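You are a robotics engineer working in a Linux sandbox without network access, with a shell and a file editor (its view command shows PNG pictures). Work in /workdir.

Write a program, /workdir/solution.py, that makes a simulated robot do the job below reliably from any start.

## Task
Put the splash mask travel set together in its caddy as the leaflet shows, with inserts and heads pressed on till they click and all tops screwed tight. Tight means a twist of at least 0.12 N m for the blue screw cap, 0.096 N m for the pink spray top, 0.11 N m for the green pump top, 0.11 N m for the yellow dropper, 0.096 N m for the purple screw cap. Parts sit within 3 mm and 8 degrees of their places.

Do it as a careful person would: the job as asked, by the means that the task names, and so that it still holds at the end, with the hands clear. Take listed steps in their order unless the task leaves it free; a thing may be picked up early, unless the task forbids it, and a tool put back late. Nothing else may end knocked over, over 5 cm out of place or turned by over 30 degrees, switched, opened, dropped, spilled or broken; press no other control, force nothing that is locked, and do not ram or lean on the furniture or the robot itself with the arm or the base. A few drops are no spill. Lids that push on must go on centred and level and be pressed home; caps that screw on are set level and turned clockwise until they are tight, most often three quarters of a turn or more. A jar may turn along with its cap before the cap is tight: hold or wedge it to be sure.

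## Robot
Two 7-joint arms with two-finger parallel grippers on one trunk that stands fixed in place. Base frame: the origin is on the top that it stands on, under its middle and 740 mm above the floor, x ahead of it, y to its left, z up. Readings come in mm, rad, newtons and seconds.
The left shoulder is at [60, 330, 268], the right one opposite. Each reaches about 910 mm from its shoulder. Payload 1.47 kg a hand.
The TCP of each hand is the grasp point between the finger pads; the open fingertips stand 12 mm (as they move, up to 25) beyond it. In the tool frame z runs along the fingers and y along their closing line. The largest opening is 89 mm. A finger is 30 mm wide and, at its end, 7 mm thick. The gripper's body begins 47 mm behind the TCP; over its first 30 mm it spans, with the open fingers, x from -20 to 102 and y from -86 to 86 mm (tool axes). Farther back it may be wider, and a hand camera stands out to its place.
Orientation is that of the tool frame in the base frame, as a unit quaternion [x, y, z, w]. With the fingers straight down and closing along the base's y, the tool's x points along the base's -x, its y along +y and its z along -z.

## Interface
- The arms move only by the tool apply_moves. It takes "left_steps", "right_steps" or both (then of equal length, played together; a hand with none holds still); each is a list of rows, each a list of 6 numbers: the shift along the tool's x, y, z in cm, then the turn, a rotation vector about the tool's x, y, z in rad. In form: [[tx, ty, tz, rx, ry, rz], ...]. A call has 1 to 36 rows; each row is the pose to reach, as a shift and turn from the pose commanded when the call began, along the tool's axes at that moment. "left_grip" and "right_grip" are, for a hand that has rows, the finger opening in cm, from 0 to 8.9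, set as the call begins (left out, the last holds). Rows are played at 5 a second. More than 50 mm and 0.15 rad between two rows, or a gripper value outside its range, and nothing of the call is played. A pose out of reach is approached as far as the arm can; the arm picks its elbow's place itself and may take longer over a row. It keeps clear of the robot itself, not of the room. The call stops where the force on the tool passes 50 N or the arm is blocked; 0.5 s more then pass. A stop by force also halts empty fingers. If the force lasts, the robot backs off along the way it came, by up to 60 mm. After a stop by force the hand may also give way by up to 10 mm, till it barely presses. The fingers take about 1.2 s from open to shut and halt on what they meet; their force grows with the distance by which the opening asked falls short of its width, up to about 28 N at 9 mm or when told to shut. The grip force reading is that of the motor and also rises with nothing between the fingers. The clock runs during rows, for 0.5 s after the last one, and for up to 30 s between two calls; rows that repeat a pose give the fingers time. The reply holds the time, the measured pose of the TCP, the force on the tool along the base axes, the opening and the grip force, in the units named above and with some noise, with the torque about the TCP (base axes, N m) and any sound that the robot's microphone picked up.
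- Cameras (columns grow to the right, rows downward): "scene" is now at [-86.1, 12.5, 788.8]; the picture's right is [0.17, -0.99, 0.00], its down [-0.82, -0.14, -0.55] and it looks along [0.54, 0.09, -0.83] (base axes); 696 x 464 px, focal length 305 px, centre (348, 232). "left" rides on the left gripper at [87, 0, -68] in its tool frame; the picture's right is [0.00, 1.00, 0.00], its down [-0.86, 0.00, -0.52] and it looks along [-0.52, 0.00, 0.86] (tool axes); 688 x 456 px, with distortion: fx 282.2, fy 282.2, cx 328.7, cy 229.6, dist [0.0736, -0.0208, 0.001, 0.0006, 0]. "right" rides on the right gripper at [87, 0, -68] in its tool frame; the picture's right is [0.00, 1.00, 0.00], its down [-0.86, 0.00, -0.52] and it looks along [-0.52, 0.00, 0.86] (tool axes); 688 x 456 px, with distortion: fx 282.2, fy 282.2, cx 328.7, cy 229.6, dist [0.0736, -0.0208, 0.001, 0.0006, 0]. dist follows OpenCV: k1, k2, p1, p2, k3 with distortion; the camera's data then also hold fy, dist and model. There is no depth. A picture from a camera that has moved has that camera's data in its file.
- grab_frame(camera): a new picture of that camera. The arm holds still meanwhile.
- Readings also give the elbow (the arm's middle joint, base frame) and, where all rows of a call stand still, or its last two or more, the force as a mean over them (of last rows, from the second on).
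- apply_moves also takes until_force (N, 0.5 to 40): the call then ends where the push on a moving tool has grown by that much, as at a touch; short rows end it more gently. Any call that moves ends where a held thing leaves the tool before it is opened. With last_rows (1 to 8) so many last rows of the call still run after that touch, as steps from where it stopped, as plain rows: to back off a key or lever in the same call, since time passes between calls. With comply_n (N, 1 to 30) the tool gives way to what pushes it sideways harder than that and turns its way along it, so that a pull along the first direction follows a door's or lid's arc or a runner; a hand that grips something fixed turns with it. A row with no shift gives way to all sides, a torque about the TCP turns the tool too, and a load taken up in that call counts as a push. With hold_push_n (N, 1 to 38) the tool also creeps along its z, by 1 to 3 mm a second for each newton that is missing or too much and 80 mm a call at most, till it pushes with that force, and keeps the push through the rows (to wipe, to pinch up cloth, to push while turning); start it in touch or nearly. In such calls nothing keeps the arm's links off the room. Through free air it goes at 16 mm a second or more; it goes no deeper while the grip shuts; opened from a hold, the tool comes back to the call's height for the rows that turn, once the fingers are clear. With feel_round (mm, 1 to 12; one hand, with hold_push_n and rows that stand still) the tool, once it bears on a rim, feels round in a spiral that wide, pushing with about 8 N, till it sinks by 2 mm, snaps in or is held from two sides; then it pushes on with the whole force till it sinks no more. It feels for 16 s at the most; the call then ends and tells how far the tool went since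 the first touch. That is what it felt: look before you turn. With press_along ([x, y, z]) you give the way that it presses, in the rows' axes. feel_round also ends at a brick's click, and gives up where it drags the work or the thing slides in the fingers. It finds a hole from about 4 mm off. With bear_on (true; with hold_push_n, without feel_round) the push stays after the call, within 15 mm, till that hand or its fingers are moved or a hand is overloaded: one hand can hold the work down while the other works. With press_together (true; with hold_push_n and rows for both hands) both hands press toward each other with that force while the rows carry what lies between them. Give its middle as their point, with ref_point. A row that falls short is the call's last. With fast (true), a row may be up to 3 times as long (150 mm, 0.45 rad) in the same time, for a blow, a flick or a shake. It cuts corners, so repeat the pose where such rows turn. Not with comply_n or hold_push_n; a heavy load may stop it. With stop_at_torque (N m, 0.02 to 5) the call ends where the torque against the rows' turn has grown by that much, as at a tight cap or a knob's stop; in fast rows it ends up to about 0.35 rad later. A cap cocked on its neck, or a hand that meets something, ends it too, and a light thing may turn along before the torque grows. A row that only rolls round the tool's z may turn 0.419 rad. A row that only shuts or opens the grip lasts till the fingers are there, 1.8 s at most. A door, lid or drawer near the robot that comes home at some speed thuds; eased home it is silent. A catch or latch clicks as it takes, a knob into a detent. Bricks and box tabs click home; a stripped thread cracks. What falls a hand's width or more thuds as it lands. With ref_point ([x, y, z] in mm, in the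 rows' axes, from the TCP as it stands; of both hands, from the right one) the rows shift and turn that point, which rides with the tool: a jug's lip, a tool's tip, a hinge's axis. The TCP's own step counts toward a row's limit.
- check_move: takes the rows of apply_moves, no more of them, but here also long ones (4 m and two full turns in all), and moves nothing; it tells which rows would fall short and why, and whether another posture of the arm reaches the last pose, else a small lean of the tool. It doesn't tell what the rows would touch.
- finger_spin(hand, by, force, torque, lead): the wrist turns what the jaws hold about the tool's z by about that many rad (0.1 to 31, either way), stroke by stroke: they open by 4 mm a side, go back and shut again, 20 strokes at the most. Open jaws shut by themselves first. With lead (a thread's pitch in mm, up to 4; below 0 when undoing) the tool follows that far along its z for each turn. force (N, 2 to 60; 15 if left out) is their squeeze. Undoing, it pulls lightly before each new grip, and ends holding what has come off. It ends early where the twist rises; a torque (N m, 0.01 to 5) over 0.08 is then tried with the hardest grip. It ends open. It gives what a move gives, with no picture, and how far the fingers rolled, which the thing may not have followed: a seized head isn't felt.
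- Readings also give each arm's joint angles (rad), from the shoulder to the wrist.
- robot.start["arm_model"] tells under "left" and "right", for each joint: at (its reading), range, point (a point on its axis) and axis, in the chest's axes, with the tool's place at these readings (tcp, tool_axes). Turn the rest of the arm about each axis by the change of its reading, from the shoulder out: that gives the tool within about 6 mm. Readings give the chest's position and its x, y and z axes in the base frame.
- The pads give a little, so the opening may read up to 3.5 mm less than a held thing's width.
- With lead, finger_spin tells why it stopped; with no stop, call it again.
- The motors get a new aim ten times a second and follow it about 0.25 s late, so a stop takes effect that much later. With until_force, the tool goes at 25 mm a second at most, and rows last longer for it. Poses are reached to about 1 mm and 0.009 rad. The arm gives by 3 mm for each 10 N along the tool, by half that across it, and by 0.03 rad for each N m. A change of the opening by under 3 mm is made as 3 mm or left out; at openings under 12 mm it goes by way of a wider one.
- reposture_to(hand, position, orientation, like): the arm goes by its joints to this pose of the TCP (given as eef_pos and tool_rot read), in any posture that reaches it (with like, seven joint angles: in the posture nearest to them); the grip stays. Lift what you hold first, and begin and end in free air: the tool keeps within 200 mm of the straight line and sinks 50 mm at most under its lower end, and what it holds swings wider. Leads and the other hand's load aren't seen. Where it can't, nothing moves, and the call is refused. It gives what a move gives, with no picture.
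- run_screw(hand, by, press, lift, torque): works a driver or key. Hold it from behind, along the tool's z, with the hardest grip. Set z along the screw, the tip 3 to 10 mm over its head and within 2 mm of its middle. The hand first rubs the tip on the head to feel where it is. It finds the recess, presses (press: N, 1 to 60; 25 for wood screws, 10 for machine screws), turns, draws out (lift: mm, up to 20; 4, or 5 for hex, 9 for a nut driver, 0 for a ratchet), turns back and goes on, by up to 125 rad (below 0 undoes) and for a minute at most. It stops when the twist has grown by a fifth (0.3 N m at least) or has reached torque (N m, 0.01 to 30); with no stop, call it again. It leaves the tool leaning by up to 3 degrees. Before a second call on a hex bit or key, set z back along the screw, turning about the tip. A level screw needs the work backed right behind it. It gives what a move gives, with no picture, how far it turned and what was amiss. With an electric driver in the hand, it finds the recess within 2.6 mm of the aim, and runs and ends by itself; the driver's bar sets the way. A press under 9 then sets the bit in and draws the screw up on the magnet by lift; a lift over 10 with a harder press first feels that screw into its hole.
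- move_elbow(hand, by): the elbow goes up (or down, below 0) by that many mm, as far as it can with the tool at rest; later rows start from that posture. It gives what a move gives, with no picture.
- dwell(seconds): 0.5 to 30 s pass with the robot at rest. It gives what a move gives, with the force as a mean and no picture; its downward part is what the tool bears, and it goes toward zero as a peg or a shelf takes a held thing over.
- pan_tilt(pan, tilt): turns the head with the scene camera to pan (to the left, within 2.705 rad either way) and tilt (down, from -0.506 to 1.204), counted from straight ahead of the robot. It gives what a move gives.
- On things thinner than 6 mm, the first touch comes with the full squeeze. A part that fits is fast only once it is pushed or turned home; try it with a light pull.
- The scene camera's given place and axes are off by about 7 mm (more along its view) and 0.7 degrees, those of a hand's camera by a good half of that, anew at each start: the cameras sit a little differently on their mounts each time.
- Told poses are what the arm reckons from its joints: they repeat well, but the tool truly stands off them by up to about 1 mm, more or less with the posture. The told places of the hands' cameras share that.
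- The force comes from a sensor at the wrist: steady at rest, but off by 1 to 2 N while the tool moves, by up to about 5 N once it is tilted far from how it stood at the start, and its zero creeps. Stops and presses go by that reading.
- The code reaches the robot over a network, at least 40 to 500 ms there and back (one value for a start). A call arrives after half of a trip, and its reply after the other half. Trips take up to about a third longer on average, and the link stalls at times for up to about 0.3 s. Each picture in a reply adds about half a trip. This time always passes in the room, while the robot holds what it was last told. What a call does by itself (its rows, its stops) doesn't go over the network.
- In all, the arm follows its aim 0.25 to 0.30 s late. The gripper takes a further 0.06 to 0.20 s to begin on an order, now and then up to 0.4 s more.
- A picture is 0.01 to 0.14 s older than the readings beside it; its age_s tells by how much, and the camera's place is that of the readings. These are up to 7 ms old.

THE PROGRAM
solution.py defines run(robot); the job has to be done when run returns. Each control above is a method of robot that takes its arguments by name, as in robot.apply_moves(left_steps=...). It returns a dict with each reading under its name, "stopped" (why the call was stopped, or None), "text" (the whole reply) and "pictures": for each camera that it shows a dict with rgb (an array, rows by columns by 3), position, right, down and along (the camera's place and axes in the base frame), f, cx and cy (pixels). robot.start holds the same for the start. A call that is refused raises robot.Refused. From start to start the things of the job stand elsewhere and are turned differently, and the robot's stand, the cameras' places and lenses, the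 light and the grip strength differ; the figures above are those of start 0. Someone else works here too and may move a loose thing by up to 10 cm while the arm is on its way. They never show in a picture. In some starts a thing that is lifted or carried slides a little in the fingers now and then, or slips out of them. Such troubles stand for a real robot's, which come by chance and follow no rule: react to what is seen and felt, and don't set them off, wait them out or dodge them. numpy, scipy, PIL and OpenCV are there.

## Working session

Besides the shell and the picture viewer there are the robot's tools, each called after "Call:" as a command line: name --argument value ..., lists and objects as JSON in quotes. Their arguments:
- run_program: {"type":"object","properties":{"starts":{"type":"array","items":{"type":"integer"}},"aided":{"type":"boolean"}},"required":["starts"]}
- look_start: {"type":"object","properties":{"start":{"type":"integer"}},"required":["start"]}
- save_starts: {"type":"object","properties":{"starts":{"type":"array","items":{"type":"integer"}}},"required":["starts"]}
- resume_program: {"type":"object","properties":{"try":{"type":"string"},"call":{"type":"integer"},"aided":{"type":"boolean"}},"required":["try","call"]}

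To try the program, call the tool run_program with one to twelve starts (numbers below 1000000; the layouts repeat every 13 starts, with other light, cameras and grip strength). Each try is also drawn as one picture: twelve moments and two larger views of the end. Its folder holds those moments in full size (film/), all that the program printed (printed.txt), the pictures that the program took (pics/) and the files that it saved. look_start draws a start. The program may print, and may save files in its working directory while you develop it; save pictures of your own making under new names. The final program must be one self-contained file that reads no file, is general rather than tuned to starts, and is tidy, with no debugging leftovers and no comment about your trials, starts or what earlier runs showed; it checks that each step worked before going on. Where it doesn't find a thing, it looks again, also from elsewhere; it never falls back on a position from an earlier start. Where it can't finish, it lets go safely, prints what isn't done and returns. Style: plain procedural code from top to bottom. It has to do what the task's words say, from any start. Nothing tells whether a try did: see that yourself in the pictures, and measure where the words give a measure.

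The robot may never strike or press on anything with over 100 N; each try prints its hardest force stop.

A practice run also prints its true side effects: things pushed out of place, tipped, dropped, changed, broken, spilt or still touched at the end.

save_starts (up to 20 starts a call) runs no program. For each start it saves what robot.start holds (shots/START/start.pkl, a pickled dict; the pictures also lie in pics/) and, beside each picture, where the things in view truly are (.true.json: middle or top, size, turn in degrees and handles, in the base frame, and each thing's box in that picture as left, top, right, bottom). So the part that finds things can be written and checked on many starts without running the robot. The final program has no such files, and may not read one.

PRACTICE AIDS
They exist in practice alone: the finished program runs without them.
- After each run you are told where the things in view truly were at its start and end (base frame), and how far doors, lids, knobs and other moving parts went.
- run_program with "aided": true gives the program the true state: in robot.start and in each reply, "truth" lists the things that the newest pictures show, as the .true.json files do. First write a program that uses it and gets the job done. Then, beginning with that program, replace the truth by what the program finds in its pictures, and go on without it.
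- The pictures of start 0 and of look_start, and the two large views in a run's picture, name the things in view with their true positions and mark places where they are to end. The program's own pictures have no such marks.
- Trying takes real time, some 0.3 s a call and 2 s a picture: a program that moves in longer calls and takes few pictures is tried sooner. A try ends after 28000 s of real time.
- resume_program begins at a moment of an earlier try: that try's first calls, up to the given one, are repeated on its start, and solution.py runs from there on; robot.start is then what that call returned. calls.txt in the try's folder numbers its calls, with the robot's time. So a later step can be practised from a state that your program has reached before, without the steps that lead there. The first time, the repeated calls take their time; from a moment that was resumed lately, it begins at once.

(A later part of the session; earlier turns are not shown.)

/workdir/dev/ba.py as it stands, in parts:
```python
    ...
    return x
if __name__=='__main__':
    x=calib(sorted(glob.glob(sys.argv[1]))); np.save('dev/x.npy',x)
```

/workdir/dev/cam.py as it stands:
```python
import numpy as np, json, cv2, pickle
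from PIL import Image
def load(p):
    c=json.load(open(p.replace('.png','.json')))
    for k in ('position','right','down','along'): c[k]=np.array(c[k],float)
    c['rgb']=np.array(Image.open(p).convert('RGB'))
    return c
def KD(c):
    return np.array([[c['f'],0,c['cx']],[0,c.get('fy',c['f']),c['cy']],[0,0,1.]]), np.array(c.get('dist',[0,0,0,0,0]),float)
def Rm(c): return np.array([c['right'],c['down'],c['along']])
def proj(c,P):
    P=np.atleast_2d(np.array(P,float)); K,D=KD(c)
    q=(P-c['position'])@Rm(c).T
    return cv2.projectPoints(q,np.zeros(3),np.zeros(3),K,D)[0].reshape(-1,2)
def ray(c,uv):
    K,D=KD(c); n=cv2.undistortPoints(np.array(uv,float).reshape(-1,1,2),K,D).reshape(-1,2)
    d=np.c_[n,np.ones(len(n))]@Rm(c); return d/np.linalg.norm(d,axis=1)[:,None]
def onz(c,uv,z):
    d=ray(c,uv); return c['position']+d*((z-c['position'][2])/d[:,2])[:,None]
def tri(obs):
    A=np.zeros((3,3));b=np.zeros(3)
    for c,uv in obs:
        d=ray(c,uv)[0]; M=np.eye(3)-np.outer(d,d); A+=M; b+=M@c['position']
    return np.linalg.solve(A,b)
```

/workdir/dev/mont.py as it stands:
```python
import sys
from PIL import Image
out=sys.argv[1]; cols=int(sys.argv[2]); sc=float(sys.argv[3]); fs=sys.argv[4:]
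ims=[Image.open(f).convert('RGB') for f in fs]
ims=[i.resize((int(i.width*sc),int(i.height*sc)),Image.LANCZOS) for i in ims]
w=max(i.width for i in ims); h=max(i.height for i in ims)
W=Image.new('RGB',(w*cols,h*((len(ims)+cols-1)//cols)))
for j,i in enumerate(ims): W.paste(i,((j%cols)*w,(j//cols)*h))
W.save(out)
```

View /tmp/m.png

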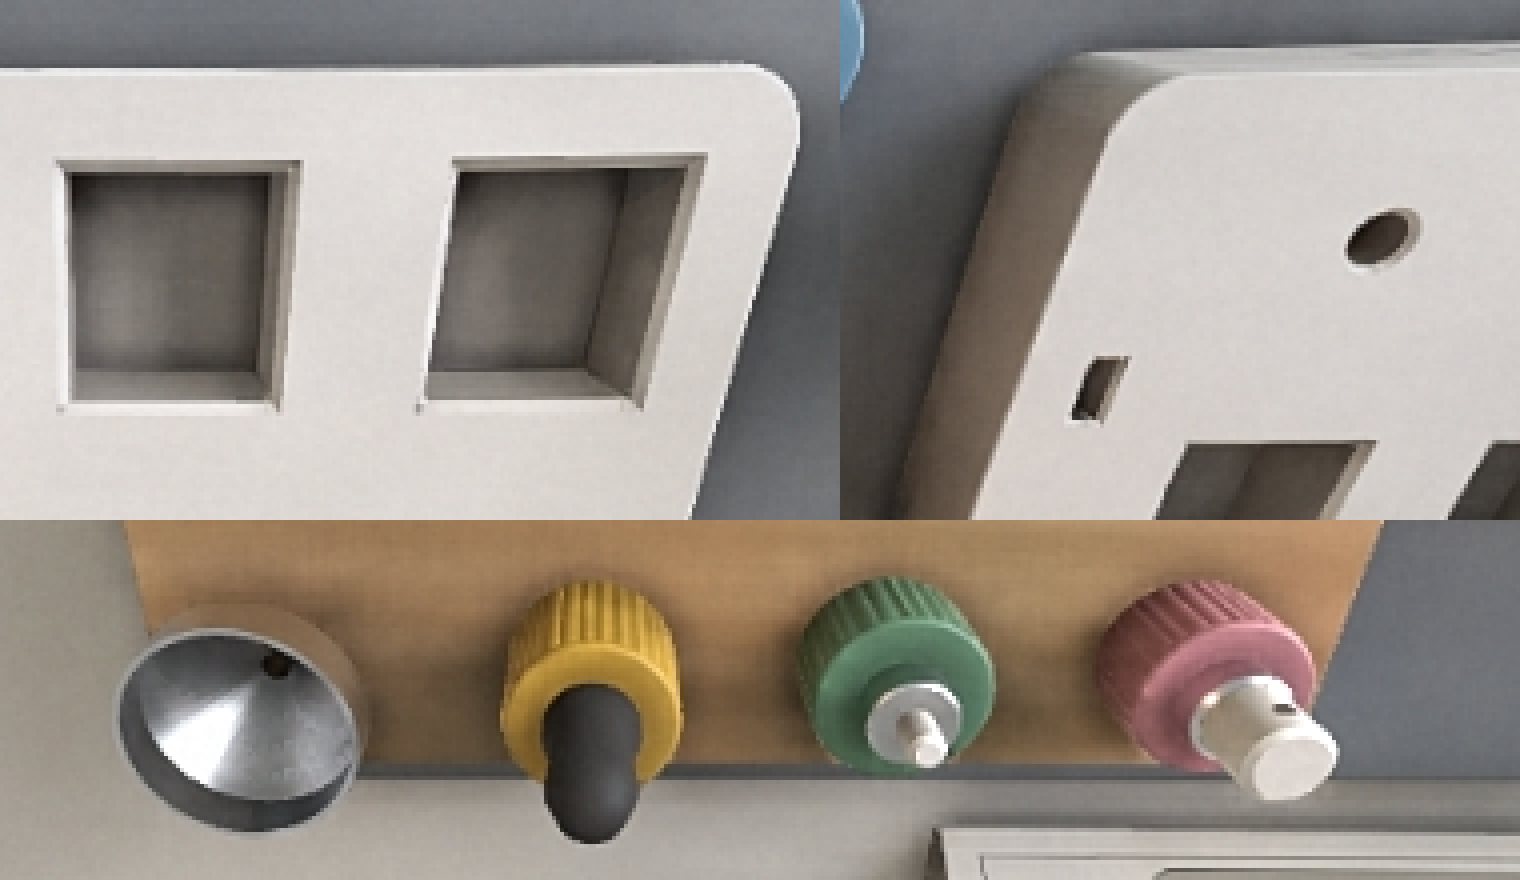

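```bash
mkdir -p /workdir/src; cd /workdir; cat > dev/v1.py <<'E'
import numpy as np, cv2, glob, json
from scipy.optimize import least_squares
from scipy.spatial.transform import Rotation
from cam import load
np.set_printoptions(precision=2,suppress=True,linewidth=170)
MOUNT={'left':np.zeros(7),'right':np.zeros(7),'scene':np.zeros(7)}
def make_view(p,camera):
    return dict(camera=camera,rgb=p['rgb'].astype(np.float32),at=np.array(p['position'],float),
      axes=np.array([p['right'],p['down'],p['along']],float),f=p['f'],centre=np.array([p['cx'],p['cy']]),dist=p.get('dist',[0]*5))
def project(v,P):
    m=MOUNT[v['camera']]
    q=((P-v['at'])@v['axes'].T-m[:3])@Rotation.from_rotvec(m[3:6],degrees=True).as_matrix()
    z=np.maximum(q[...,2],1.0); x=q[...,0]/z; y=q[...,1]/z
    k1,k2,p1,p2,k3=v['dist']; r2=np.minimum(x*x+y*y,3.0); g=1+r2*(k1+r2*(k2+r2*k3))
    return np.stack([x*g+2*p1*x*y+p2*(r2+2*x*x),y*g+p1*(r2+2*y*y)+2*p2*x*y],-1)*v['f']*(1+m[6]/100)+v['centre']
def sample(img,uv):
    uv=uv.astype(np.float32)
    return cv2.remap(img,uv[...,0],uv[...,1],cv2.INTER_LINEAR,borderMode=cv2.BORDER_CONSTANT,borderValue=(np.nan,)*3)
def rrect(a,b,r,step=3):
    P=[];N=[]
    for k,(u,w) in enumerate(((a,b),(b,a),(a,b),(b,a))):
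        t=np.arange(-w+r,w-r,step); s=np.linspace(0,np.pi/2,max(2,int(r*1.6/step)),endpoint=False)
        p=np.r_[u+1j*t,(u-r)+1j*(w-r)+r*np.exp(1j*s)]; n=np.r_[np.ones(len(t)),np.exp(1j*s)]
        P.append(p*1j**k);N.append(n*1j**k)
    return np.concatenate(P),np.concatenate(N)
def world(c,p,z):
    w=c[0]+1j*c[1]+p*np.exp(1j*np.radians(c[2])); return np.stack([w.real,w.imag,np.broadcast_to(z,w.shape)],-1)
def edges(img,uv,n,reach):
    t=np.arange(-reach-1.5,reach+1.6,0.5)
    tan=n[:,::-1]*[1,-1]
    prof=sum(sample(img,uv[:,None]+n[:,None]*t[:,None]+tan[:,None]*s) for s in (-1,0,1))/3
    g=prof[:,:-2]-prof[:,2:]; t=t[1:-1]
    ok=np.isfinite(g).all(1); g=np.nan_to_num(g)
    i=np.clip(g[:,2:-2].argmax(1)+2,2,len(t)-3); j=i[:,None]+np.arange(-2,3)
    w=np.maximum(np.take_along_axis(g,j,1),0)**2+1e-9
    return uv+n*((w*t[j]).sum(1)/w.sum(1))[:,None], np.where(ok,g.max(1),0)
def calibrate(views,caddy,hand,focal=False,pockets=False,gamma=1,dbg=None):
    P,N=rrect(63,109,12); Z=np.full(len(P),40.)
    if pockets:
        for c in (-31-75j,-31-13j,-31+49j,31-75j,31-13j):
            p,n=rrect(17.75,17.75,0.01,3); k=(np.minimum(abs(p.real),abs(p.imag))<14)
            P=np.r_[P,p[k]+c];N=np.r_[N,-n[k]];Z=np.r_[Z,np.full(k.sum(),38.)]
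    pk=Z<39
    x=np.r_[caddy,0,0,np.zeros(7)]
    pts=lambda x,g=0: world(x,P+N*(np.where(pk,x[4],x[3])+g),Z)
    for reach in (14,7,3,2,2):
        MOUNT[hand]=x[5:]; obs=[]
        for v in views:
            W=pts(x); uv=project(v,W); T=project(v,world(x,P+N*1j*0.5,Z))-project(v,world(x,P,Z)); n=T[:,::-1]*[1,-1]; n/=np.linalg.norm(n,axis=1)[:,None]
            n*=np.sign(((project(v,pts(x,0.5))-uv)*n).sum(1))[:,None]
            e,g=edges((v['rgb'].mean(2)/255)**gamma*255,uv,n,reach)
            N3=pts(x,1)-W; side=((v['at']-W)*N3).sum(1); up=v['at'][2]-40
            k=(g>6)&(side<0)&(~pk|((side>-0.9*up)&(reach<4)))
            obs.append((v,k,e[k],n[k]))
        def res(x):
            MOUNT[hand]=x[5:]; W=pts(x)
            return np.concatenate([((project(v,W[k])-e)*n).sum(1) for v,k,e,n in obs]+[x[5:8]/10,x[8:11]/2,[x[11]*(0.5 if focal else 100),x[3],x[4]]])
        s=least_squares(res,x,loss='cauchy',f_scale=reach/8); x=s.x
    r=res(x)
    if dbg: 
        ims=[]
        for v,k,e,n in obs:
            im=v['rgb'].astype(np.uint8).copy(); uv=project(v,pts(x)[k]); d=((e-uv)*n).sum(1)
            for a,b,c in zip(uv,n,d): cv2.line(im,tuple(a.astype(int).tolist()),tuple((a+b*c*20).astype(int).tolist()),(255,0,0))
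            ims.append(im)
        cv2.imwrite(dbg,np.vstack([np.hstack(ims[:2]),np.hstack(ims[2:4])])[...,::-1])
    return x,len(r),np.median(abs(r))
def pics(run,cam):
    return [make_view(load(f),cam) for f in sorted(glob.glob(f'/workdir/runs/{run}/pics/*_{cam}.png'))]
if __name__=='__main__':
  for kw in ({},dict(focal=True),dict(pockets=True),dict(pockets=True,focal=True)):
    print(kw)
    for s in (1,2,3,4,5,7):
        dy=-100 if s in (1,7) else 0
        for h in ('left','right'):
            V=pics(f'010_start{s}',h)[2:6]
            x,n,m=calibrate(V,[445,38+dy,1],h,**kw,dbg='/tmp/m.png' if (s,h)==(2,'left') else None)
            print(s,h[0],x[:3]-[443,40+dy,0],x[3:5],x[5:],n,round(m,3))
E
cd dev; time python3 v1.py
```

```text
{}
1 l [ 0.33 -2.26 -0.47] [-0.99 -0.  ] [ 1.8  -0.55  4.2   0.26  0.11  0.39 -0.  ] 700 0.091
1 r [-1.25 -0.59 -0.88] [-1.03  0.  ] [ 3.18 -1.37 -9.16 -0.31 -0.04  0.68 -0.  ] 720 0.105
2 l [-0.19 -0.32 -0.23] [-0.91 -0.  ] [ 3.84 -0.98 -3.85  0.33  0.05  0.14 -0.  ] 781 0.111
2 r [ 0.83 -1.35 -0.21] [-1.01 -0.  ] [ 2.82  0.88  4.08  0.34  0.33  0.24 -0.  ] 700 0.056
3 l [-0.16  0.37 -0.2 ] [-0.93 -0.  ] [-1.22 -2.61  1.52  0.18 -0.14 -0.15 -0.  ] 774 0.103
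3 r [-0.03 -0.57 -1.31] [-0.99  0.  ] [ 1.42  1.55  2.57 -0.39 -0.18  1.13  0.  ] 760 0.101
4 l [ 1.33  0.63 -0.46] [-0.99 -0.  ] [ 5.3   3.74  4.8  -0.02  0.11 -0.04 -0.  ] 753 0.064
4 r [-0.36 -1.13  4.59] [-1.06 -0.  ] [-8.77 -1.46 -0.27 -0.18  2.09 -3.62 -0.  ] 772 0.084
5 l [-0.4   0.32 -7.37] [-1.  0.] [ 7.8   2.47  0.32 -0.01 -3.76  6.5  -0.  ] 765 0.066
5 r [  0.05  -0.55 -22.3 ] [-1.05  0.  ] [ 17.34   2.01   5.8    0.3  -11.93  19.3    0.  ] 764 0.12
7 l [0.82 0.4  5.56] [-1.13 -0.  ] [-7.07  0.85  5.38 -0.04  2.79 -4.81 -0.  ] 695 0.055
7 r [-0.34 -0.72 -0.31] [-1.13 -0.  ] [ 1.32  2.68 -5.82 -0.66  0.39  0.46  0.  ] 704 0.093
{'focal': True}
1 l [ 0.33 -2.26 -0.47] [-0.99 -0.  ] [ 1.8  -0.55  4.21  0.26  0.11  0.38 -0.01] 700 0.092
1 r [ -1.49  -0.01 -23.6 ] [-1.13  0.  ] [ 27.84   4.45  -4.04  -0.24 -11.68  20.17  -0.86] 716 0.105
2 l [-0.19 -0.32 -0.25] [-0.94 -0.  ] [ 3.87 -0.86 -3.36  0.37  0.04  0.15 -0.21] 781 0.112
2 r [ 0.83 -1.36 -0.22] [-1.03  0.  ] [ 2.82  0.95  4.37  0.36  0.33  0.26 -0.13] 700 0.056
3 l [-0.16  0.37 -0.21] [-0.95  0.  ] [-1.2  -2.56  1.78  0.2  -0.14 -0.14 -0.1 ] 774 0.102
3 r [-0.03 -0.57 -1.3 ] [-0.99  0.  ] [ 1.41  1.54  2.57 -0.39 -0.18  1.13  0.  ] 760 0.102
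4 l [ 1.33  0.63 -0.45] [-1.  0.] [ 5.3   3.76  4.93 -0.01  0.12 -0.05 -0.06] 753 0.063
4 r [-0.36 -1.13  4.13] [-1.2  0. ] [-8.17 -1.14  1.47 -0.06  1.85 -3.23 -0.75] 771 0.076
5 l [-0.4   0.31 -7.7 ] [-1.03 -0.  ] [ 8.12  2.58  0.68  0.01 -3.93  6.78 -0.14] 765 0.067
5 r [  0.04  -0.55 -22.93] [-1.03 -0.  ] [ 18.08   2.12   5.55   0.28 -12.27  19.84   0.17] 764 0.122
7 l [0.82 0.41 5.48] [-1.14  0.  ] [-6.98  0.87  5.49 -0.03  2.74 -4.74 -0.05] 695 0.056
7 r [-0.34 -0.71 -0.09] [-1.06 -0.  ] [ 1.08  2.48 -6.71 -0.72  0.5   0.28  0.37] 705 0.088
{'pockets': True}
1 l [ 0.06 -2.13 -8.04] [-1.06  0.24] [ 9.82 -0.1   4.7   0.22 -3.81  6.86 -0.  ] 1075 0.1
1 r [-1.28 -0.56 -0.83] [-1.    0.36] [ 3.22 -2.02 -9.43 -0.45 -0.03  0.61  0.  ] 1034 0.146
2 l [-0.2  -0.28 -0.24] [-0.95  0.25] [ 3.92 -1.23 -3.78  0.28  0.03  0.13  0.  ] 1076 0.117
2 r [ 0.82 -1.34 -0.61] [-1.03  0.3 ] [ 3.25  0.85  4.12  0.33  0.13  0.58 -0.  ] 1009 0.068
3 l [-0.19  0.34 -0.23] [-1.01  0.28] [-1.24 -2.55  1.75  0.21 -0.13 -0.14 -0.  ] 1067 0.139
3 r [-0.02 -0.57 -1.4 ] [-1.06  0.28] [ 1.45  1.49  2.76 -0.4  -0.21  1.21  0.  ] 1068 0.103
4 l [ 1.33  0.65 -0.65] [-1.    0.36] [ 5.54  3.46  4.77 -0.09  0.    0.11  0.  ] 1042 0.076
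4 r [-0.37 -1.1   4.41] [-1.06  0.25] [-8.57 -1.59 -0.31 -0.2   2.   -3.47 -0.  ] 1083 0.098
5 l [-0.32  0.39 -0.44] [-0.96  0.36] [ 0.69  1.69 -0.12 -0.1  -0.2   0.56  0.  ] 1056 0.081
5 r [  0.05  -0.58 -17.68] [-1.15  0.3 ] [12.75  0.94  5.46  0.29 -9.57 15.32 -0.  ] 1031 0.126
7 l [0.79 0.42 2.51] [-1.11  0.29] [-4.06  0.36  5.12 -0.09  1.24 -2.18  0.  ] 986 0.073
7 r [-0.34 -0.72 -1.24] [-1.18  0.21] [ 2.41  2.67 -5.68 -0.67 -0.1   1.24  0.  ] 1014 0.104
{'pockets': True, 'focal': True}
1 l [ 0.05 -2.12 -8.24] [-1.07  0.24] [10.01 -0.03  4.94  0.23 -3.91  7.03 -0.11] 1075 0.099
1 r [-1.28 -0.55 -1.03] [-0.99  0.36] [ 3.48 -2.14 -9.93 -0.48 -0.13  0.78  0.24] 1034 0.143
2 l [-0.2  -0.28 -0.24] [-0.95  0.25] [ 3.92 -1.25 -3.84  0.27  0.03  0.13  0.03] 1076 0.116
2 r [ 0.83 -1.35 -0.52] [-1.05  0.3 ] [ 3.14  0.96  4.5   0.36  0.18  0.5  -0.19] 1009 0.07
3 l [-0.19  0.35 -0.17] [-1.07  0.28] [-1.26 -2.37  2.8   0.27 -0.11 -0.19 -0.5 ] 1066 0.136
3 r [-0.02 -0.57 -1.43] [-1.06  0.28] [ 1.47  1.49  2.75 -0.4  -0.22  1.23  0.  ] 1068 0.104
4 l [ 1.33  0.65 -0.72] [-0.97  0.36] [ 5.61  3.31  4.1  -0.14 -0.03  0.17  0.33] 1042 0.078
4 r [-0.37 -1.11  4.71] [-1.1   0.25] [-8.87 -1.38  0.49 -0.15  2.16 -3.73 -0.36] 1083 0.093
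5 l [-0.36  0.36 -4.2 ] [-0.95  0.36] [ 4.6   1.72 -0.62 -0.14 -2.13  3.77  0.31] 1057 0.08
5 r [  0.06  -0.58 -17.28] [-1.16  0.3 ] [12.25  0.93  5.74  0.32 -9.36 14.98 -0.18] 1031 0.127
7 l [0.79 0.42 3.04] [-1.1   0.29] [-4.62  0.25  4.59 -0.14  1.51 -2.63  0.28] 986 0.076
7 r [-0.34 -0.72 -1.26] [-1.18  0.21] [ 2.43  2.65 -5.79 -0.68 -0.11  1.26  0.05] 1015 0.103
real	0m23.722s
user	0m36.743s
sys	0m0.833s
```

```bash
cd /workdir/dev; python3 - <<'E'
import re
s=open('v1.py').read()
s=s.replace("np.zeros(7),'right':np.zeros(7),'scene':np.zeros(7)","np.zeros(9),'right':np.zeros(9),'scene':np.zeros(9)")
s=s.replace("""    q=((P-v['at'])@v['axes'].T-m[:3])""","""    tcp=v['at']+np.array([0,87*.8572+68*.515,87*.515+68*.8572])*0+np.array([0,87*.8572-68*.515,87*.515+68*.8572])*0
    tcp=v['at']+(np.array([0,87*.8572+68*.515,0])+np.array([0,0,87*.515+68*.8572]))@v['axes']
    P=tcp+(P-tcp)@Rotation.from_rotvec([m[7],m[8],0],degrees=True).as_matrix()
    q=((P-v['at'])@v['axes'].T-m[:3])""")
s=s.replace("np.r_[caddy,0,0,np.zeros(7)]","np.r_[caddy,0,0,np.zeros(9)]").replace("x[3],x[4]]]","x[3]/5,x[4]/5],x[12:14]*(1 if tilt else 100)]").replace("gamma=1,","gamma=1,tilt=False,")
s=s.replace("for kw in ({},dict(focal=True),dict(pockets=True),dict(pockets=True,focal=True))","for kw in ({},dict(tilt=True),dict(pockets=True,tilt=True))").replace("[2:6]","[1:6]")
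open('v1.py','w').write(s)
E
python3 - <<'E'
import sys; sys.path.insert(0,'/workdir/dev')
from v1 import *
v=pics('010_start2','left')[2]; print(v['at'],v['at']+np.array([0,87*.8572+68*.515,87*.515+68*.8572])@v['axes'])
print((np.array([468,40,170])-v['at'])@v['axes'].T, (np.array([418,40,170])-v['at'])@v['axes'].T)
E
```

```text
[503.5  40.  238.6] [356.49  39.84 206.54]
[ 0.08 -4.83 77.09] [  0.01  38.05 102.8 ]
```

```bash
cd /workdir/dev; python3 - <<'E'
s=open('v1.py').read()
import re
L=s.split('\n'); L=[l for l in L if '*0+np.array' not in l]
s='\n'.join(L).replace("(np.array([0,87*.8572+68*.515,0])+np.array([0,0,87*.515+68*.8572]))","np.array([0,39.6,103.1])")
open('v1.py','w').write(s)
E
time python3 v1.py
```

```text
{}
1 l [ 0.33 -2.25 -0.26] [-0.98  0.  ] [ 1.53 -0.55  4.17  0.26  0.23  0.21 -0.    0.    0.  ] 774 0.079
1 r [-1.23 -0.61 -0.1 ] [-1.02  0.  ] [ 2.42 -1.38 -9.21 -0.31  0.33 -0.01 -0.    0.   -0.  ] 837 0.104
2 l [-0.2   0.1  -0.25] [-0.98 -0.  ] [ 4.02 -1.05 -3.68  0.32  0.    0.13  0.    0.13  0.  ] 897 0.1
2 r [ 0.83 -1.35 -0.08] [-1.02  0.  ] [ 2.67  0.88  4.08  0.34  0.4   0.14 -0.    0.    0.  ] 769 0.053
3 l [-0.17 -0.13 -0.34] [-0.89  0.  ] [-1.11 -2.72  1.4   0.15 -0.2  -0.02 -0.   -0.15  0.  ] 891 0.106
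3 r [-0.04 -0.56  0.11] [-0.99  0.  ] [-0.05  1.54  2.57 -0.38  0.56 -0.08  0.    0.   -0.  ] 829 0.098
4 l [ 1.33  0.63 -0.1 ] [-0.99 -0.  ] [ 4.94  3.68  4.77 -0.03  0.3  -0.35 -0.    0.    0.  ] 870 0.062
4 r [-0.37 -1.07  0.11] [-1.08 -0.  ] [-3.79 -1.81 -0.44 -0.17 -0.23  0.2  -0.    0.   -0.  ] 846 0.083
5 l [-0.32  0.38 -0.1 ] [-0.96  0.  ] [ 0.29  1.96 -0.07 -0.04 -0.02  0.28 -0.    0.   -0.  ] 882 0.067
5 r [ 0.13 -0.73  0.03] [-1.05  0.  ] [-5.65  0.02  4.7   0.24 -0.41  0.14 -0.    0.    0.  ] 837 0.115
7 l [ 0.77  0.41 -0.03] [-1.11 -0.  ] [-1.54  0.49  5.1  -0.03 -0.06  0.01 -0.   -0.   -0.  ] 766 0.074
7 r [-0.33 -0.71 -0.02] [-1.11 -0.  ] [ 1.14  2.69 -5.88 -0.66  0.51  0.2   0.    0.    0.  ] 821 0.084
{'tilt': True}
1 l [ 0.27 -1.84 -0.31] [-1. -0.] [ 1.6  -0.53  4.24  0.27  0.2   0.25 -0.    0.13  0.03] 772 0.073
1 r [-0.55 -0.68  0.17] [-0.89 -0.  ] [ 2.21 -1.08 -9.46 -0.26  0.45 -0.26 -0.   -0.01 -0.29] 903 0.086
2 l [-0.24  0.11 -0.24] [-0.98  0.  ] [ 4.01 -1.04 -3.68  0.32  0.01  0.13  0.    0.13  0.02] 897 0.101
2 r [ 0.74 -1.19 -0.13] [-1.01  0.  ] [ 2.71  0.88  4.07  0.33  0.38  0.18 -0.    0.05  0.04] 769 0.051
3 l [-0.52 -0.13 -0.25] [-0.87  0.  ] [-1.18 -2.63  1.37  0.16 -0.16 -0.1  -0.   -0.15  0.16] 891 0.096
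3 r [ 0.32 -0.41  0.16] [-0.99  0.  ] [-0.16  1.64  2.56 -0.36  0.6  -0.13  0.    0.05 -0.15] 829 0.09
4 l [ 1.24  0.65 -0.08] [-0.99 -0.  ] [ 4.91  3.69  4.77 -0.03  0.31 -0.36 -0.    0.01  0.04] 870 0.062
4 r [-0.29 -0.92  0.1 ] [-1.07  0.  ] [-3.78 -1.84 -0.46 -0.18 -0.24  0.21 -0.    0.05 -0.03] 846 0.078
5 l [-0.26  0.41 -0.12] [-0.96  0.  ] [ 0.29  1.95 -0.09 -0.04 -0.02  0.29 -0.    0.01 -0.02] 882 0.067
5 r [-0.07 -0.42 -0.06] [-1.07  0.  ] [-5.5  -0.04  4.76  0.23 -0.47  0.23 -0.    0.09  0.09] 838 0.114
7 l [ 1.14  0.42 -0.11] [-1.1  0. ] [-1.49  0.48  5.07 -0.03 -0.09  0.08 -0.    0.   -0.17] 766 0.057
7 r [-0.54 -0.62 -0.12] [-1.14 -0.  ] [ 1.14  2.7  -5.81 -0.66  0.49  0.29  0.    0.03  0.1 ] 821 0.087
{'pockets': True, 'tilt': True}
1 l [ 0.18 -1.82 -0.28] [-1.1   0.23] [ 1.54 -0.69  4.44  0.25  0.22  0.23 -0.    0.13  0.06] 1106 0.093
1 r [-0.46 -0.5   0.18] [-0.93  0.4 ] [ 2.07 -1.73 -9.57 -0.38  0.49 -0.27  0.    0.03 -0.36] 1307 0.123
2 l [-0.26  0.1  -0.21] [-1.02  0.25] [ 4.01 -1.26 -3.6   0.28  0.02  0.09  0.    0.13  0.03] 1282 0.117
2 r [ 0.83 -1.22 -0.09] [-1.04  0.31] [2.6  0.8  4.13 0.33 0.42 0.15 0.   0.04 0.  ] 1159 0.065
3 l [-0.55 -0.09 -0.27] [-0.92  0.29] [-1.19 -2.78  1.47  0.14 -0.15 -0.1  -0.   -0.14  0.16] 1274 0.113
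3 r [ 0.27 -0.42  0.12] [-1.03  0.27] [ 0.    1.55  2.68 -0.37  0.55 -0.11 -0.    0.06 -0.13] 1218 0.094
4 l [ 1.36  0.69 -0.15] [-0.99  0.35] [ 5.01  3.48  4.73 -0.08  0.27 -0.31  0.    0.01 -0.01] 1249 0.084
4 r [-0.35 -0.86  0.07] [-1.07  0.26] [-3.74 -2.09 -0.54 -0.24 -0.25  0.23 -0.    0.06 -0.01] 1238 0.092
5 l [-0.22  0.44 -0.16] [-0.95  0.35] [ 0.33  1.74 -0.13 -0.09 -0.04  0.32  0.    0.02 -0.04] 1263 0.082
5 r [-0.16 -0.44 -0.06] [-1.14  0.24] [-5.64 -0.27  4.93  0.19 -0.43  0.25 -0.    0.08  0.13] 1227 0.119
7 l [ 1.1   0.52 -0.13] [-1.11  0.3 ] [-1.41  0.24  5.04 -0.08 -0.11  0.09  0.    0.03 -0.16] 1097 0.075
7 r [-0.45 -0.67 -0.08] [-1.19  0.22] [ 1.18  2.72 -5.68 -0.65  0.49  0.25 -0.    0.02  0.06] 1221 0.098
real	0m21.802s
user	0m37.232s
sys	0m0.579s
```

```bash
cd /workdir; for s in 1 2 3 4 5 7; do echo S$s; grep -E "HELD|^down" runs/010_start$s/printed.txt | cut -c1-150 | head -12; done
```

```text
S1
HELD 37 59.4 green travel bottle [-0.44  0.01 31.9 ] tilt 1 yaw 90.0 at [ 503. -320.   51.] op 33.8
down 69.7 137 r [412.2, -11.2, 90.5] F [-1.3, -1.8, 5.3] T [-0.05, 0.1, 0.04] op 33.8 gf 27.9 
HELD 50 80.1 pink travel bottle [ 0.13 -0.16 31.5 ] tilt 0 yaw 90.0 at [ 383. -380.   51.] op 33.8
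down 89.4 183 r [412.8, -72.6, 110.7] F [0.1, -0.8, 0.0] T [-0.06, 0.01, 0.03] op 33.8 gf 28.4 ["stopped in row 5 (right hand): the force on the tool 
HELD 63 98.8 blue travel bottle [ 0.4  -0.14 34.2 ] tilt 0 yaw 90.0 at [ 503. -250.   54.] op 33.8
down 106.4 224 r [411.8, -134.7, 96.5] F [-1.4, -1.4, 6.1] T [-0.05, 0.18, 0.02] op 33.8 gf 27.6 
HELD 76 115.9 purple travel bottle [-0.6   0.07 21.6 ] tilt 0 yaw 90.0 at [ 383. -310.   41.] op 33.8
down 125.0 271 r [474.9, -73.3, 90.4] F [0.5, -0.5, 0.7] T [-0.04, 0.01, -0.01] op 33.8 gf 27.9 ["stopped in row 6 (right hand): the force on the tool
HELD 89 134.2 yellow travel bottle [ 0.03 -0.23 21.8 ] tilt 0 yaw 90.0 at [ 383. -240.   41.] op 33.8
down 142.1 310 r [474.2, -135.1, 70.7] F [0.1, 0.2, 0.7] T [-0.01, -0.01, 0.02] op 33.8 gf 28.1 ["stopped in row 9 (right hand): the force on the tool
S2
HELD 37 57.5 green travel bottle [-0.06 -0.81 31.01] tilt 1 yaw 90.0 at [ 503. -218.   51.] op 34.0
down 68.3 141 r [412.2, 88.3, 90.2] F [1.2, -1.7, 4.6] T [-0.22, -0.09, 0.01] op 34.0 gf 27.3 
HELD 50 78.4 pink travel bottle [-0.35 -0.76 31.4 ] tilt 1 yaw 90.0 at [ 383. -279.   51.] op 34.0
down 89.3 194 r [412.4, 27.7, 90.3] F [0.0, -0.4, 1.4] T [0.0, 0.0, 0.01] op 34.0 gf 27.6 ["stopped in row 9 (right hand): the force on the tool chang
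HELD 63 97.7 blue travel bottle [ 0.13 -0.27 34.4 ] tilt 0 yaw 90.0 at [ 503. -150.   54.] op 34.0
HELD 66 101.2 blue travel bottle [-0.12 -0.75 36.9 ] tilt 0 yaw 90.0 at [412. -34. 157.] op 34.0
down 105.4 233 r [412.2, -35.1, 99.0] F [-0.2, -0.1, 1.3] T [-0.01, -0.02, 0.0] op 34.0 gf 27.8 ["stopped in row 9 (right hand): the force on the tool
HELD 76 114.2 purple travel bottle [-0.47 -0.   22.1 ] tilt 0 yaw 90.0 at [ 383. -210.   41.] op 34.0
down 122.5 274 r [474.3, 26.8, 71.3] F [-0.3, -1.1, 1.4] T [-0.04, 0.03, -0.02] op 34.0 gf 28.0 ["stopped in row 9 (right hand): the force on the tool
HELD 89 131.3 yellow travel bottle [ 0.8  -0.87 20.99] tilt 1 yaw 90.0 at [ 383. -139.   41.] op 34.0
down 139.7 311 r [474.5, -34.8, 90.8] F [-0.5, -0.6, 0.6] T [0.01, 0.0, -0.01] op 34.0 gf 28.4 ["stopped in row 6 (right hand): the force on the tool 
S3
HELD 37 46.5 green travel bottle [-0.36  0.66 31.2 ] tilt 1 yaw 90.0 at [ 503. -221.   51.] op 33.9
down 53.5 110 r [412.7, 89.3, 90.1] F [-0.7, -0.5, 4.0] T [-0.14, 0.0, 0.0] op 33.9 gf 28.0 
HELD 50 63.1 pink travel bottle [-0.42 -0.1  31.1 ] tilt 0 yaw 90.0 at [ 383. -280.   51.] op 33.9
down 71.0 151 r [411.6, 28.2, 90.2] F [-1.0, -1.2, 4.5] T [-0.12, 0.06, 0.0] op 33.9 gf 28.2 
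HELD 63 79.6 blue travel bottle [ 0.67  0.9  33.9 ] tilt 0 yaw 90.0 at [ 503. -150.   54.] op 33.9
down 86.2 193 r [411.8, -35.1, 95.9] F [-0.1, 0.3, 0.8] T [0.03, -0.01, 0.01] op 33.9 gf 27.4 ["stopped in row 9 (right hand): the force on the tool c
HELD 76 94.0 purple travel bottle [-0.16  0.08 20.7 ] tilt 0 yaw 90.0 at [ 383. -210.   41.] op 33.9
down 100.6 231 r [474.2, 26.8, 69.9] F [-1.0, -0.3, 4.9] T [-0.12, 0.11, -0.01] op 33.9 gf 27.8 
HELD 89 110.3 yellow travel bottle [-0.77  0.2  21.41] tilt 0 yaw 90.0 at [ 383. -141.   41.] op 33.9
down 117.4 269 r [474.9, -35.0, 70.6] F [-0.2, 0.1, 0.5] T [0.01, -0.01, 0.01] op 33.9 gf 27.8 ["stopped in row 9 (right hand): the force on the tool 
S4
HELD 37 52.2 green travel bottle [-0.3  -0.01 31.6 ] tilt 1 yaw 90.0 at [ 503. -219.   51.] op 34.3
down 59.8 121 r [412.5, 89.3, 90.6] F [-1.2, -1.2, 5.6] T [0.02, 0.06, 0.02] op 34.0 gf 25.3 
HELD 50 70.0 pink travel bottle [-0.38  0.34 31.2 ] tilt 0 yaw 90.0 at [ 383. -280.   51.] op 34.0
down 78.1 165 r [412.2, 26.5, 90.1] F [-1.2, -1.1, 5.9] T [-0.06, 0.06, 0.01] op 34.0 gf 25.6 
HELD 63 87.3 blue travel bottle [-0.06 -0.17 34.6 ] tilt 0 yaw 90.0 at [ 503. -150.   54.] op 34.0
down 93.7 203 r [412.3, -34.5, 96.5] F [-0.8, -1.0, 5.3] T [-0.01, 0.09, 0.02] op 34.0 gf 26.1 
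HELD 76 101.8 purple travel bottle [-1.02 -0.7  21.4 ] tilt 0 yaw 90.0 at [ 383. -210.   41.] op 34.0
down 109.7 246 r [474.8, 26.8, 70.1] F [-0.8, -0.7, 4.7] T [-0.01, 0.09, 0.01] op 34.0 gf 25.7 
HELD 89 118.7 yellow travel bottle [-0.26  0.06 21.  ] tilt 0 yaw 90.0 at [ 383. -140.   41.] op 34.0
down 127.2 287 r [474.0, -34.4, 70.1] F [-0.1, -0.3, 0.4] T [0.05, -0.04, 0.0] op 34.0 gf 25.6 ["stopped in row 9 (right hand): the force on the tool 
S5
HELD 37 51.6 green travel bottle [-0.3 -0.1 31.8] tilt 1 yaw 90.0 at [ 503. -219.   51.] op 34.0
down 59.4 119 r [412.2, 88.9, 90.8] F [0.3, 0.1, 0.6] T [0.01, -0.02, 0.0] op 34.0 gf 27.3 ["stopped in row 9 (right hand): the force on the tool chan
HELD 50 68.6 pink travel bottle [-0.44 -0.16 31.6 ] tilt 0 yaw 90.0 at [ 383. -280.   51.] op 34.0
down 77.5 161 r [412.7, 27.7, 90.3] F [-1.2, -1.1, 6.8] T [-0.11, 0.16, 0.0] op 34.0 gf 28.1 
HELD 63 85.8 blue travel bottle [-0.23  0.33 34.3 ] tilt 0 yaw 90.0 at [ 503. -150.   54.] op 34.0
down 92.5 198 r [412.6, -34.9, 96.2] F [-1.0, -0.9, 4.5] T [-0.04, 0.08, 0.01] op 34.0 gf 27.8 
HELD 76 100.8 purple travel bottle [ 0.04  0.18 21.9 ] tilt 0 yaw 90.0 at [ 383. -210.   41.] op 34.0
down 107.9 237 r [474.5, 27.5, 70.9] F [-1.8, -1.4, 6.0] T [-0.12, 0.11, 0.03] op 34.0 gf 27.9 
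HELD 89 116.5 yellow travel bottle [-0.66  0.06 22.  ] tilt 0 yaw 90.0 at [ 383. -140.   41.] op 34.0
down 123.3 276 r [475.3, -34.6, 70.7] F [-1.6, -0.9, 7.0] T [-0.09, 0.15, 0.0] op 34.0 gf 28.1 
S7
HELD 37 67.3 green travel bottle [-0.04 -0.94 31.8 ] tilt 1 yaw 90.0 at [ 503. -319.   51.] op 34.0
down 78.9 141 r [413.2, -10.6, 90.7] F [-1.0, -2.4, 5.6] T [0.09, 0.15, 0.03] op 34.0 gf 28.6 
HELD 50 90.9 pink travel bottle [-0.07 -0.59 31.7 ] tilt 1 yaw 90.0 at [ 383. -379.   51.] op 34.0
down 100.9 192 r [412.2, -72.9, 90.6] F [0.6, -0.6, 0.5] T [0.06, 0.08, 0.0] op 34.0 gf 28.2 ["stopped in row 9 (right hand): the force on the tool ch
HELD 63 112.8 blue travel bottle [-0.71 -0.63 35.  ] tilt 0 yaw 90.0 at [ 503. -250.   54.] op 34.0
down 121.8 242 r [412.7, -134.7, 97.1] F [0.6, -0.7, 1.4] T [0.05, 0.08, 0.02] op 34.0 gf 27.8 ["stopped in row 9 (right hand): the force on the tool 
HELD 76 132.0 purple travel bottle [ 0.44 -0.14 21.6 ] tilt 0 yaw 90.0 at [ 383. -310.   41.] op 34.0
down 142.2 290 r [474.7, -73.0, 90.5] F [-0.3, -0.9, 0.6] T [0.02, 0.07, 0.03] op 34.0 gf 27.4 ["stopped in row 6 (right hand): the force on the tool 
HELD 89 152.5 yellow travel bottle [ 0.68 -0.04 21.  ] tilt 0 yaw 90.0 at [ 383. -240.   41.] op 34.0
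down 162.0 333 r [474.7, -134.4, 91.0] F [-0.3, -0.7, 0.6] T [0.01, 0.06, 0.0] op 34.0 gf 28.2 ["stopped in row 6 (right hand): the force on the tool 
```

```bash
cd /workdir/dev; cat > c1.py <<'E'
from v1 import *
import pickle
pts={'blue cap':(508,210,35,10),'purple cap':(508,270,41,9),'hood':(508,330,34,7),'head':(508,390,26,5),'reducer':(405,222,72,8),'wiper':(405,274,72,7.3),'ball':(405,326,72,7.6),
'pinktop':(341,222,82,11.5),'greentop':(341,274,82,12),'dropper':(341,326,91,11.5),'spat':(407,382,110,1.5),'wood':(380,300,64,12),'wood2':(420,360,64,8),'mat':(470,300,8,10),'caddy':(443,110,40,6),
'blueb':(503,-150,86,14.5),'greenb':(503,-220,80,14.5),'pinkb':(383,-280,80,14.5),'purpleb':(383,-210,60,14.5),'yellowb':(383,-140,60,14.5)}
cal={}
out={k:[] for k in pts}
for s in (1,2,3,4,5,7):
    dy=-100 if s in (1,7) else 0
    for h in ('left','right'):
        V=pics(f'010_start{s}',h)
        x,n,m=calibrate(V[1:6],[445,38+dy,1],h,tilt=True); cal[s,h]=x
        v=V[6]
        c=sample(V[2]['rgb'],project(V[2],np.array([[[443+a,b+dy,40.] for a in (-40,0,40) for b in (-4,58,115)]])))[0]; white=np.median(c,0)
        print(s,h,white)
        for k,(x0,y0,z,r) in pts.items():
            if (y0<0)!=(h=='right'): continue
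            a=np.linspace(0,6.28,24); P=np.c_[x0+r*np.cos(a),y0+dy+r*np.sin(a),z+0*a]
            c=np.nanmedian(sample(v['rgb'],project(v,P[None]))[0],0)/white*white.mean()
            hsv=cv2.cvtColor(np.float32([[c]]),cv2.COLOR_RGB2HSV)[0,0]
            out[k].append('%3.0f %.2f %3.0f'%tuple(hsv))
for k in out: print('%-11s'%k,' | '.join(out[k]))
pickle.dump(cal,open('cal.pkl','wb'))
E
python3 c1.py
```

```text
1 left [194.36 193.75 190.95]
1 right [212.05 180.93 168.94]
2 left [224.69 218.69 213.29]
2 right [242.35 226.14 215.13]
3 left [245.51 242.22 237.04]
3 right [212.69 207.66 201.53]
4 left [235.22 234.29 218.92]
4 right [232.62 222.02 209.06]
5 left [230.89 236.68 233.25]
5 right [246.22 242.21 233.21]
7 left [146.83 144.09 137.4 ]
7 right [233.75 231.88 222.69]
blue cap    205 0.44 166 | 206 0.42 173 | 206 0.44 219 | 207 0.43 190 | 206 0.42 178 | 206 0.47 124
purple cap  264 0.32 148 | 265 0.31 157 | 264 0.32 196 | 260 0.32 179 | 263 0.30 160 | 261 0.34 114
hood        350 0.31 184 | 351 0.30 199 | 349 0.30 248 | 345 0.29 217 | 350 0.30 197 | 348 0.31 145
head         26 0.04 206 | 171 0.01 214 | 219 0.04 260 | 229 0.03 250 |  26 0.02 212 |   6 0.01 168
reducer     208 0.46 145 | 207 0.46 160 | 207 0.46 197 | 208 0.45 162 | 206 0.45 169 | 210 0.49 109
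wiper        41 0.61 158 |  42 0.61 170 |  42 0.61 226 |  42 0.57 171 |  42 0.59 184 |  41 0.62 124
ball        320 0.19  95 | 284 0.20 111 | 280 0.22 153 | 305 0.15 107 | 286 0.19 115 | 298 0.18  77
pinktop     352 0.33 140 | 349 0.29 154 | 347 0.28 198 | 350 0.31 143 | 348 0.27 158 | 352 0.33 110
greentop    138 0.27  99 | 142 0.29 113 | 142 0.29 145 | 141 0.26 103 | 141 0.28 121 | 138 0.29  77
dropper      40 0.60 121 |  41 0.64 145 |  40 0.63 176 |  38 0.60 130 |  43 0.63 144 |  43 0.63 101
spat         18 0.43 133 |  19 0.42 142 |  17 0.42 176 |  18 0.41 151 |  18 0.43 139 |  17 0.43 110
wood         32 0.43 139 |  33 0.42 151 |  33 0.41 194 |  31 0.40 155 |  34 0.41 159 |  32 0.44 113
wood2        32 0.40 153 |  33 0.39 158 |  33 0.39 206 |  33 0.38 176 |  33 0.39 166 |  34 0.40 127
mat         220 0.07 104 | 220 0.07 100 | 217 0.07 144 | 218 0.10 123 | 217 0.06 113 | 218 0.10  86
caddy        24 0.01 203 | 271 0.01 209 | 218 0.03 260 | 245 0.01 219 | 251 0.00 218 |  26 0.00 148
blueb       207 0.49 157 | 205 0.47 165 | 209 0.48 143 | 209 0.47 155 | 207 0.47 188 | 208 0.49 164
greenb      155 0.32 130 | 142 0.30 131 | 147 0.32 102 | 146 0.32 124 | 149 0.32 159 | 146 0.30 136
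pinkb       343 0.28 154 | 353 0.33 161 | 351 0.33 135 | 350 0.34 135 | 345 0.30 193 | 349 0.32 171
purpleb     257 0.35 128 | 263 0.34 134 | 261 0.35 107 | 265 0.28 104 | 258 0.33 161 | 267 0.30 130
yellowb      43 0.64 141 |  40 0.64 159 |  41 0.66 126 |  40 0.65 125 |  41 0.64 177 |  41 0.66 165
```

```bash
cd /workdir; P=runs/010_start1/pics; ls $P/*right.png | head -14 | tail -8; python3 dev/mont.py /tmp/m.png 2 1 $(ls $P/*right.png | sed -n '7,10p'); python3 dev/mont.py /tmp/m2.png 3 0.75 $(for i in 118 139 160 180 200 220 240; do ls runs/007_start0/pics/${i}_left.png; done)
```

```text
runs/010_start1/pics/040_right.png
runs/010_start1/pics/042_right.png
runs/010_start1/pics/047_right.png
runs/010_start1/pics/052_right.png
runs/010_start1/pics/059_right.png
runs/010_start1/pics/063_right.png
runs/010_start1/pics/069_right.png
runs/010_start1/pics/075_right.png
```

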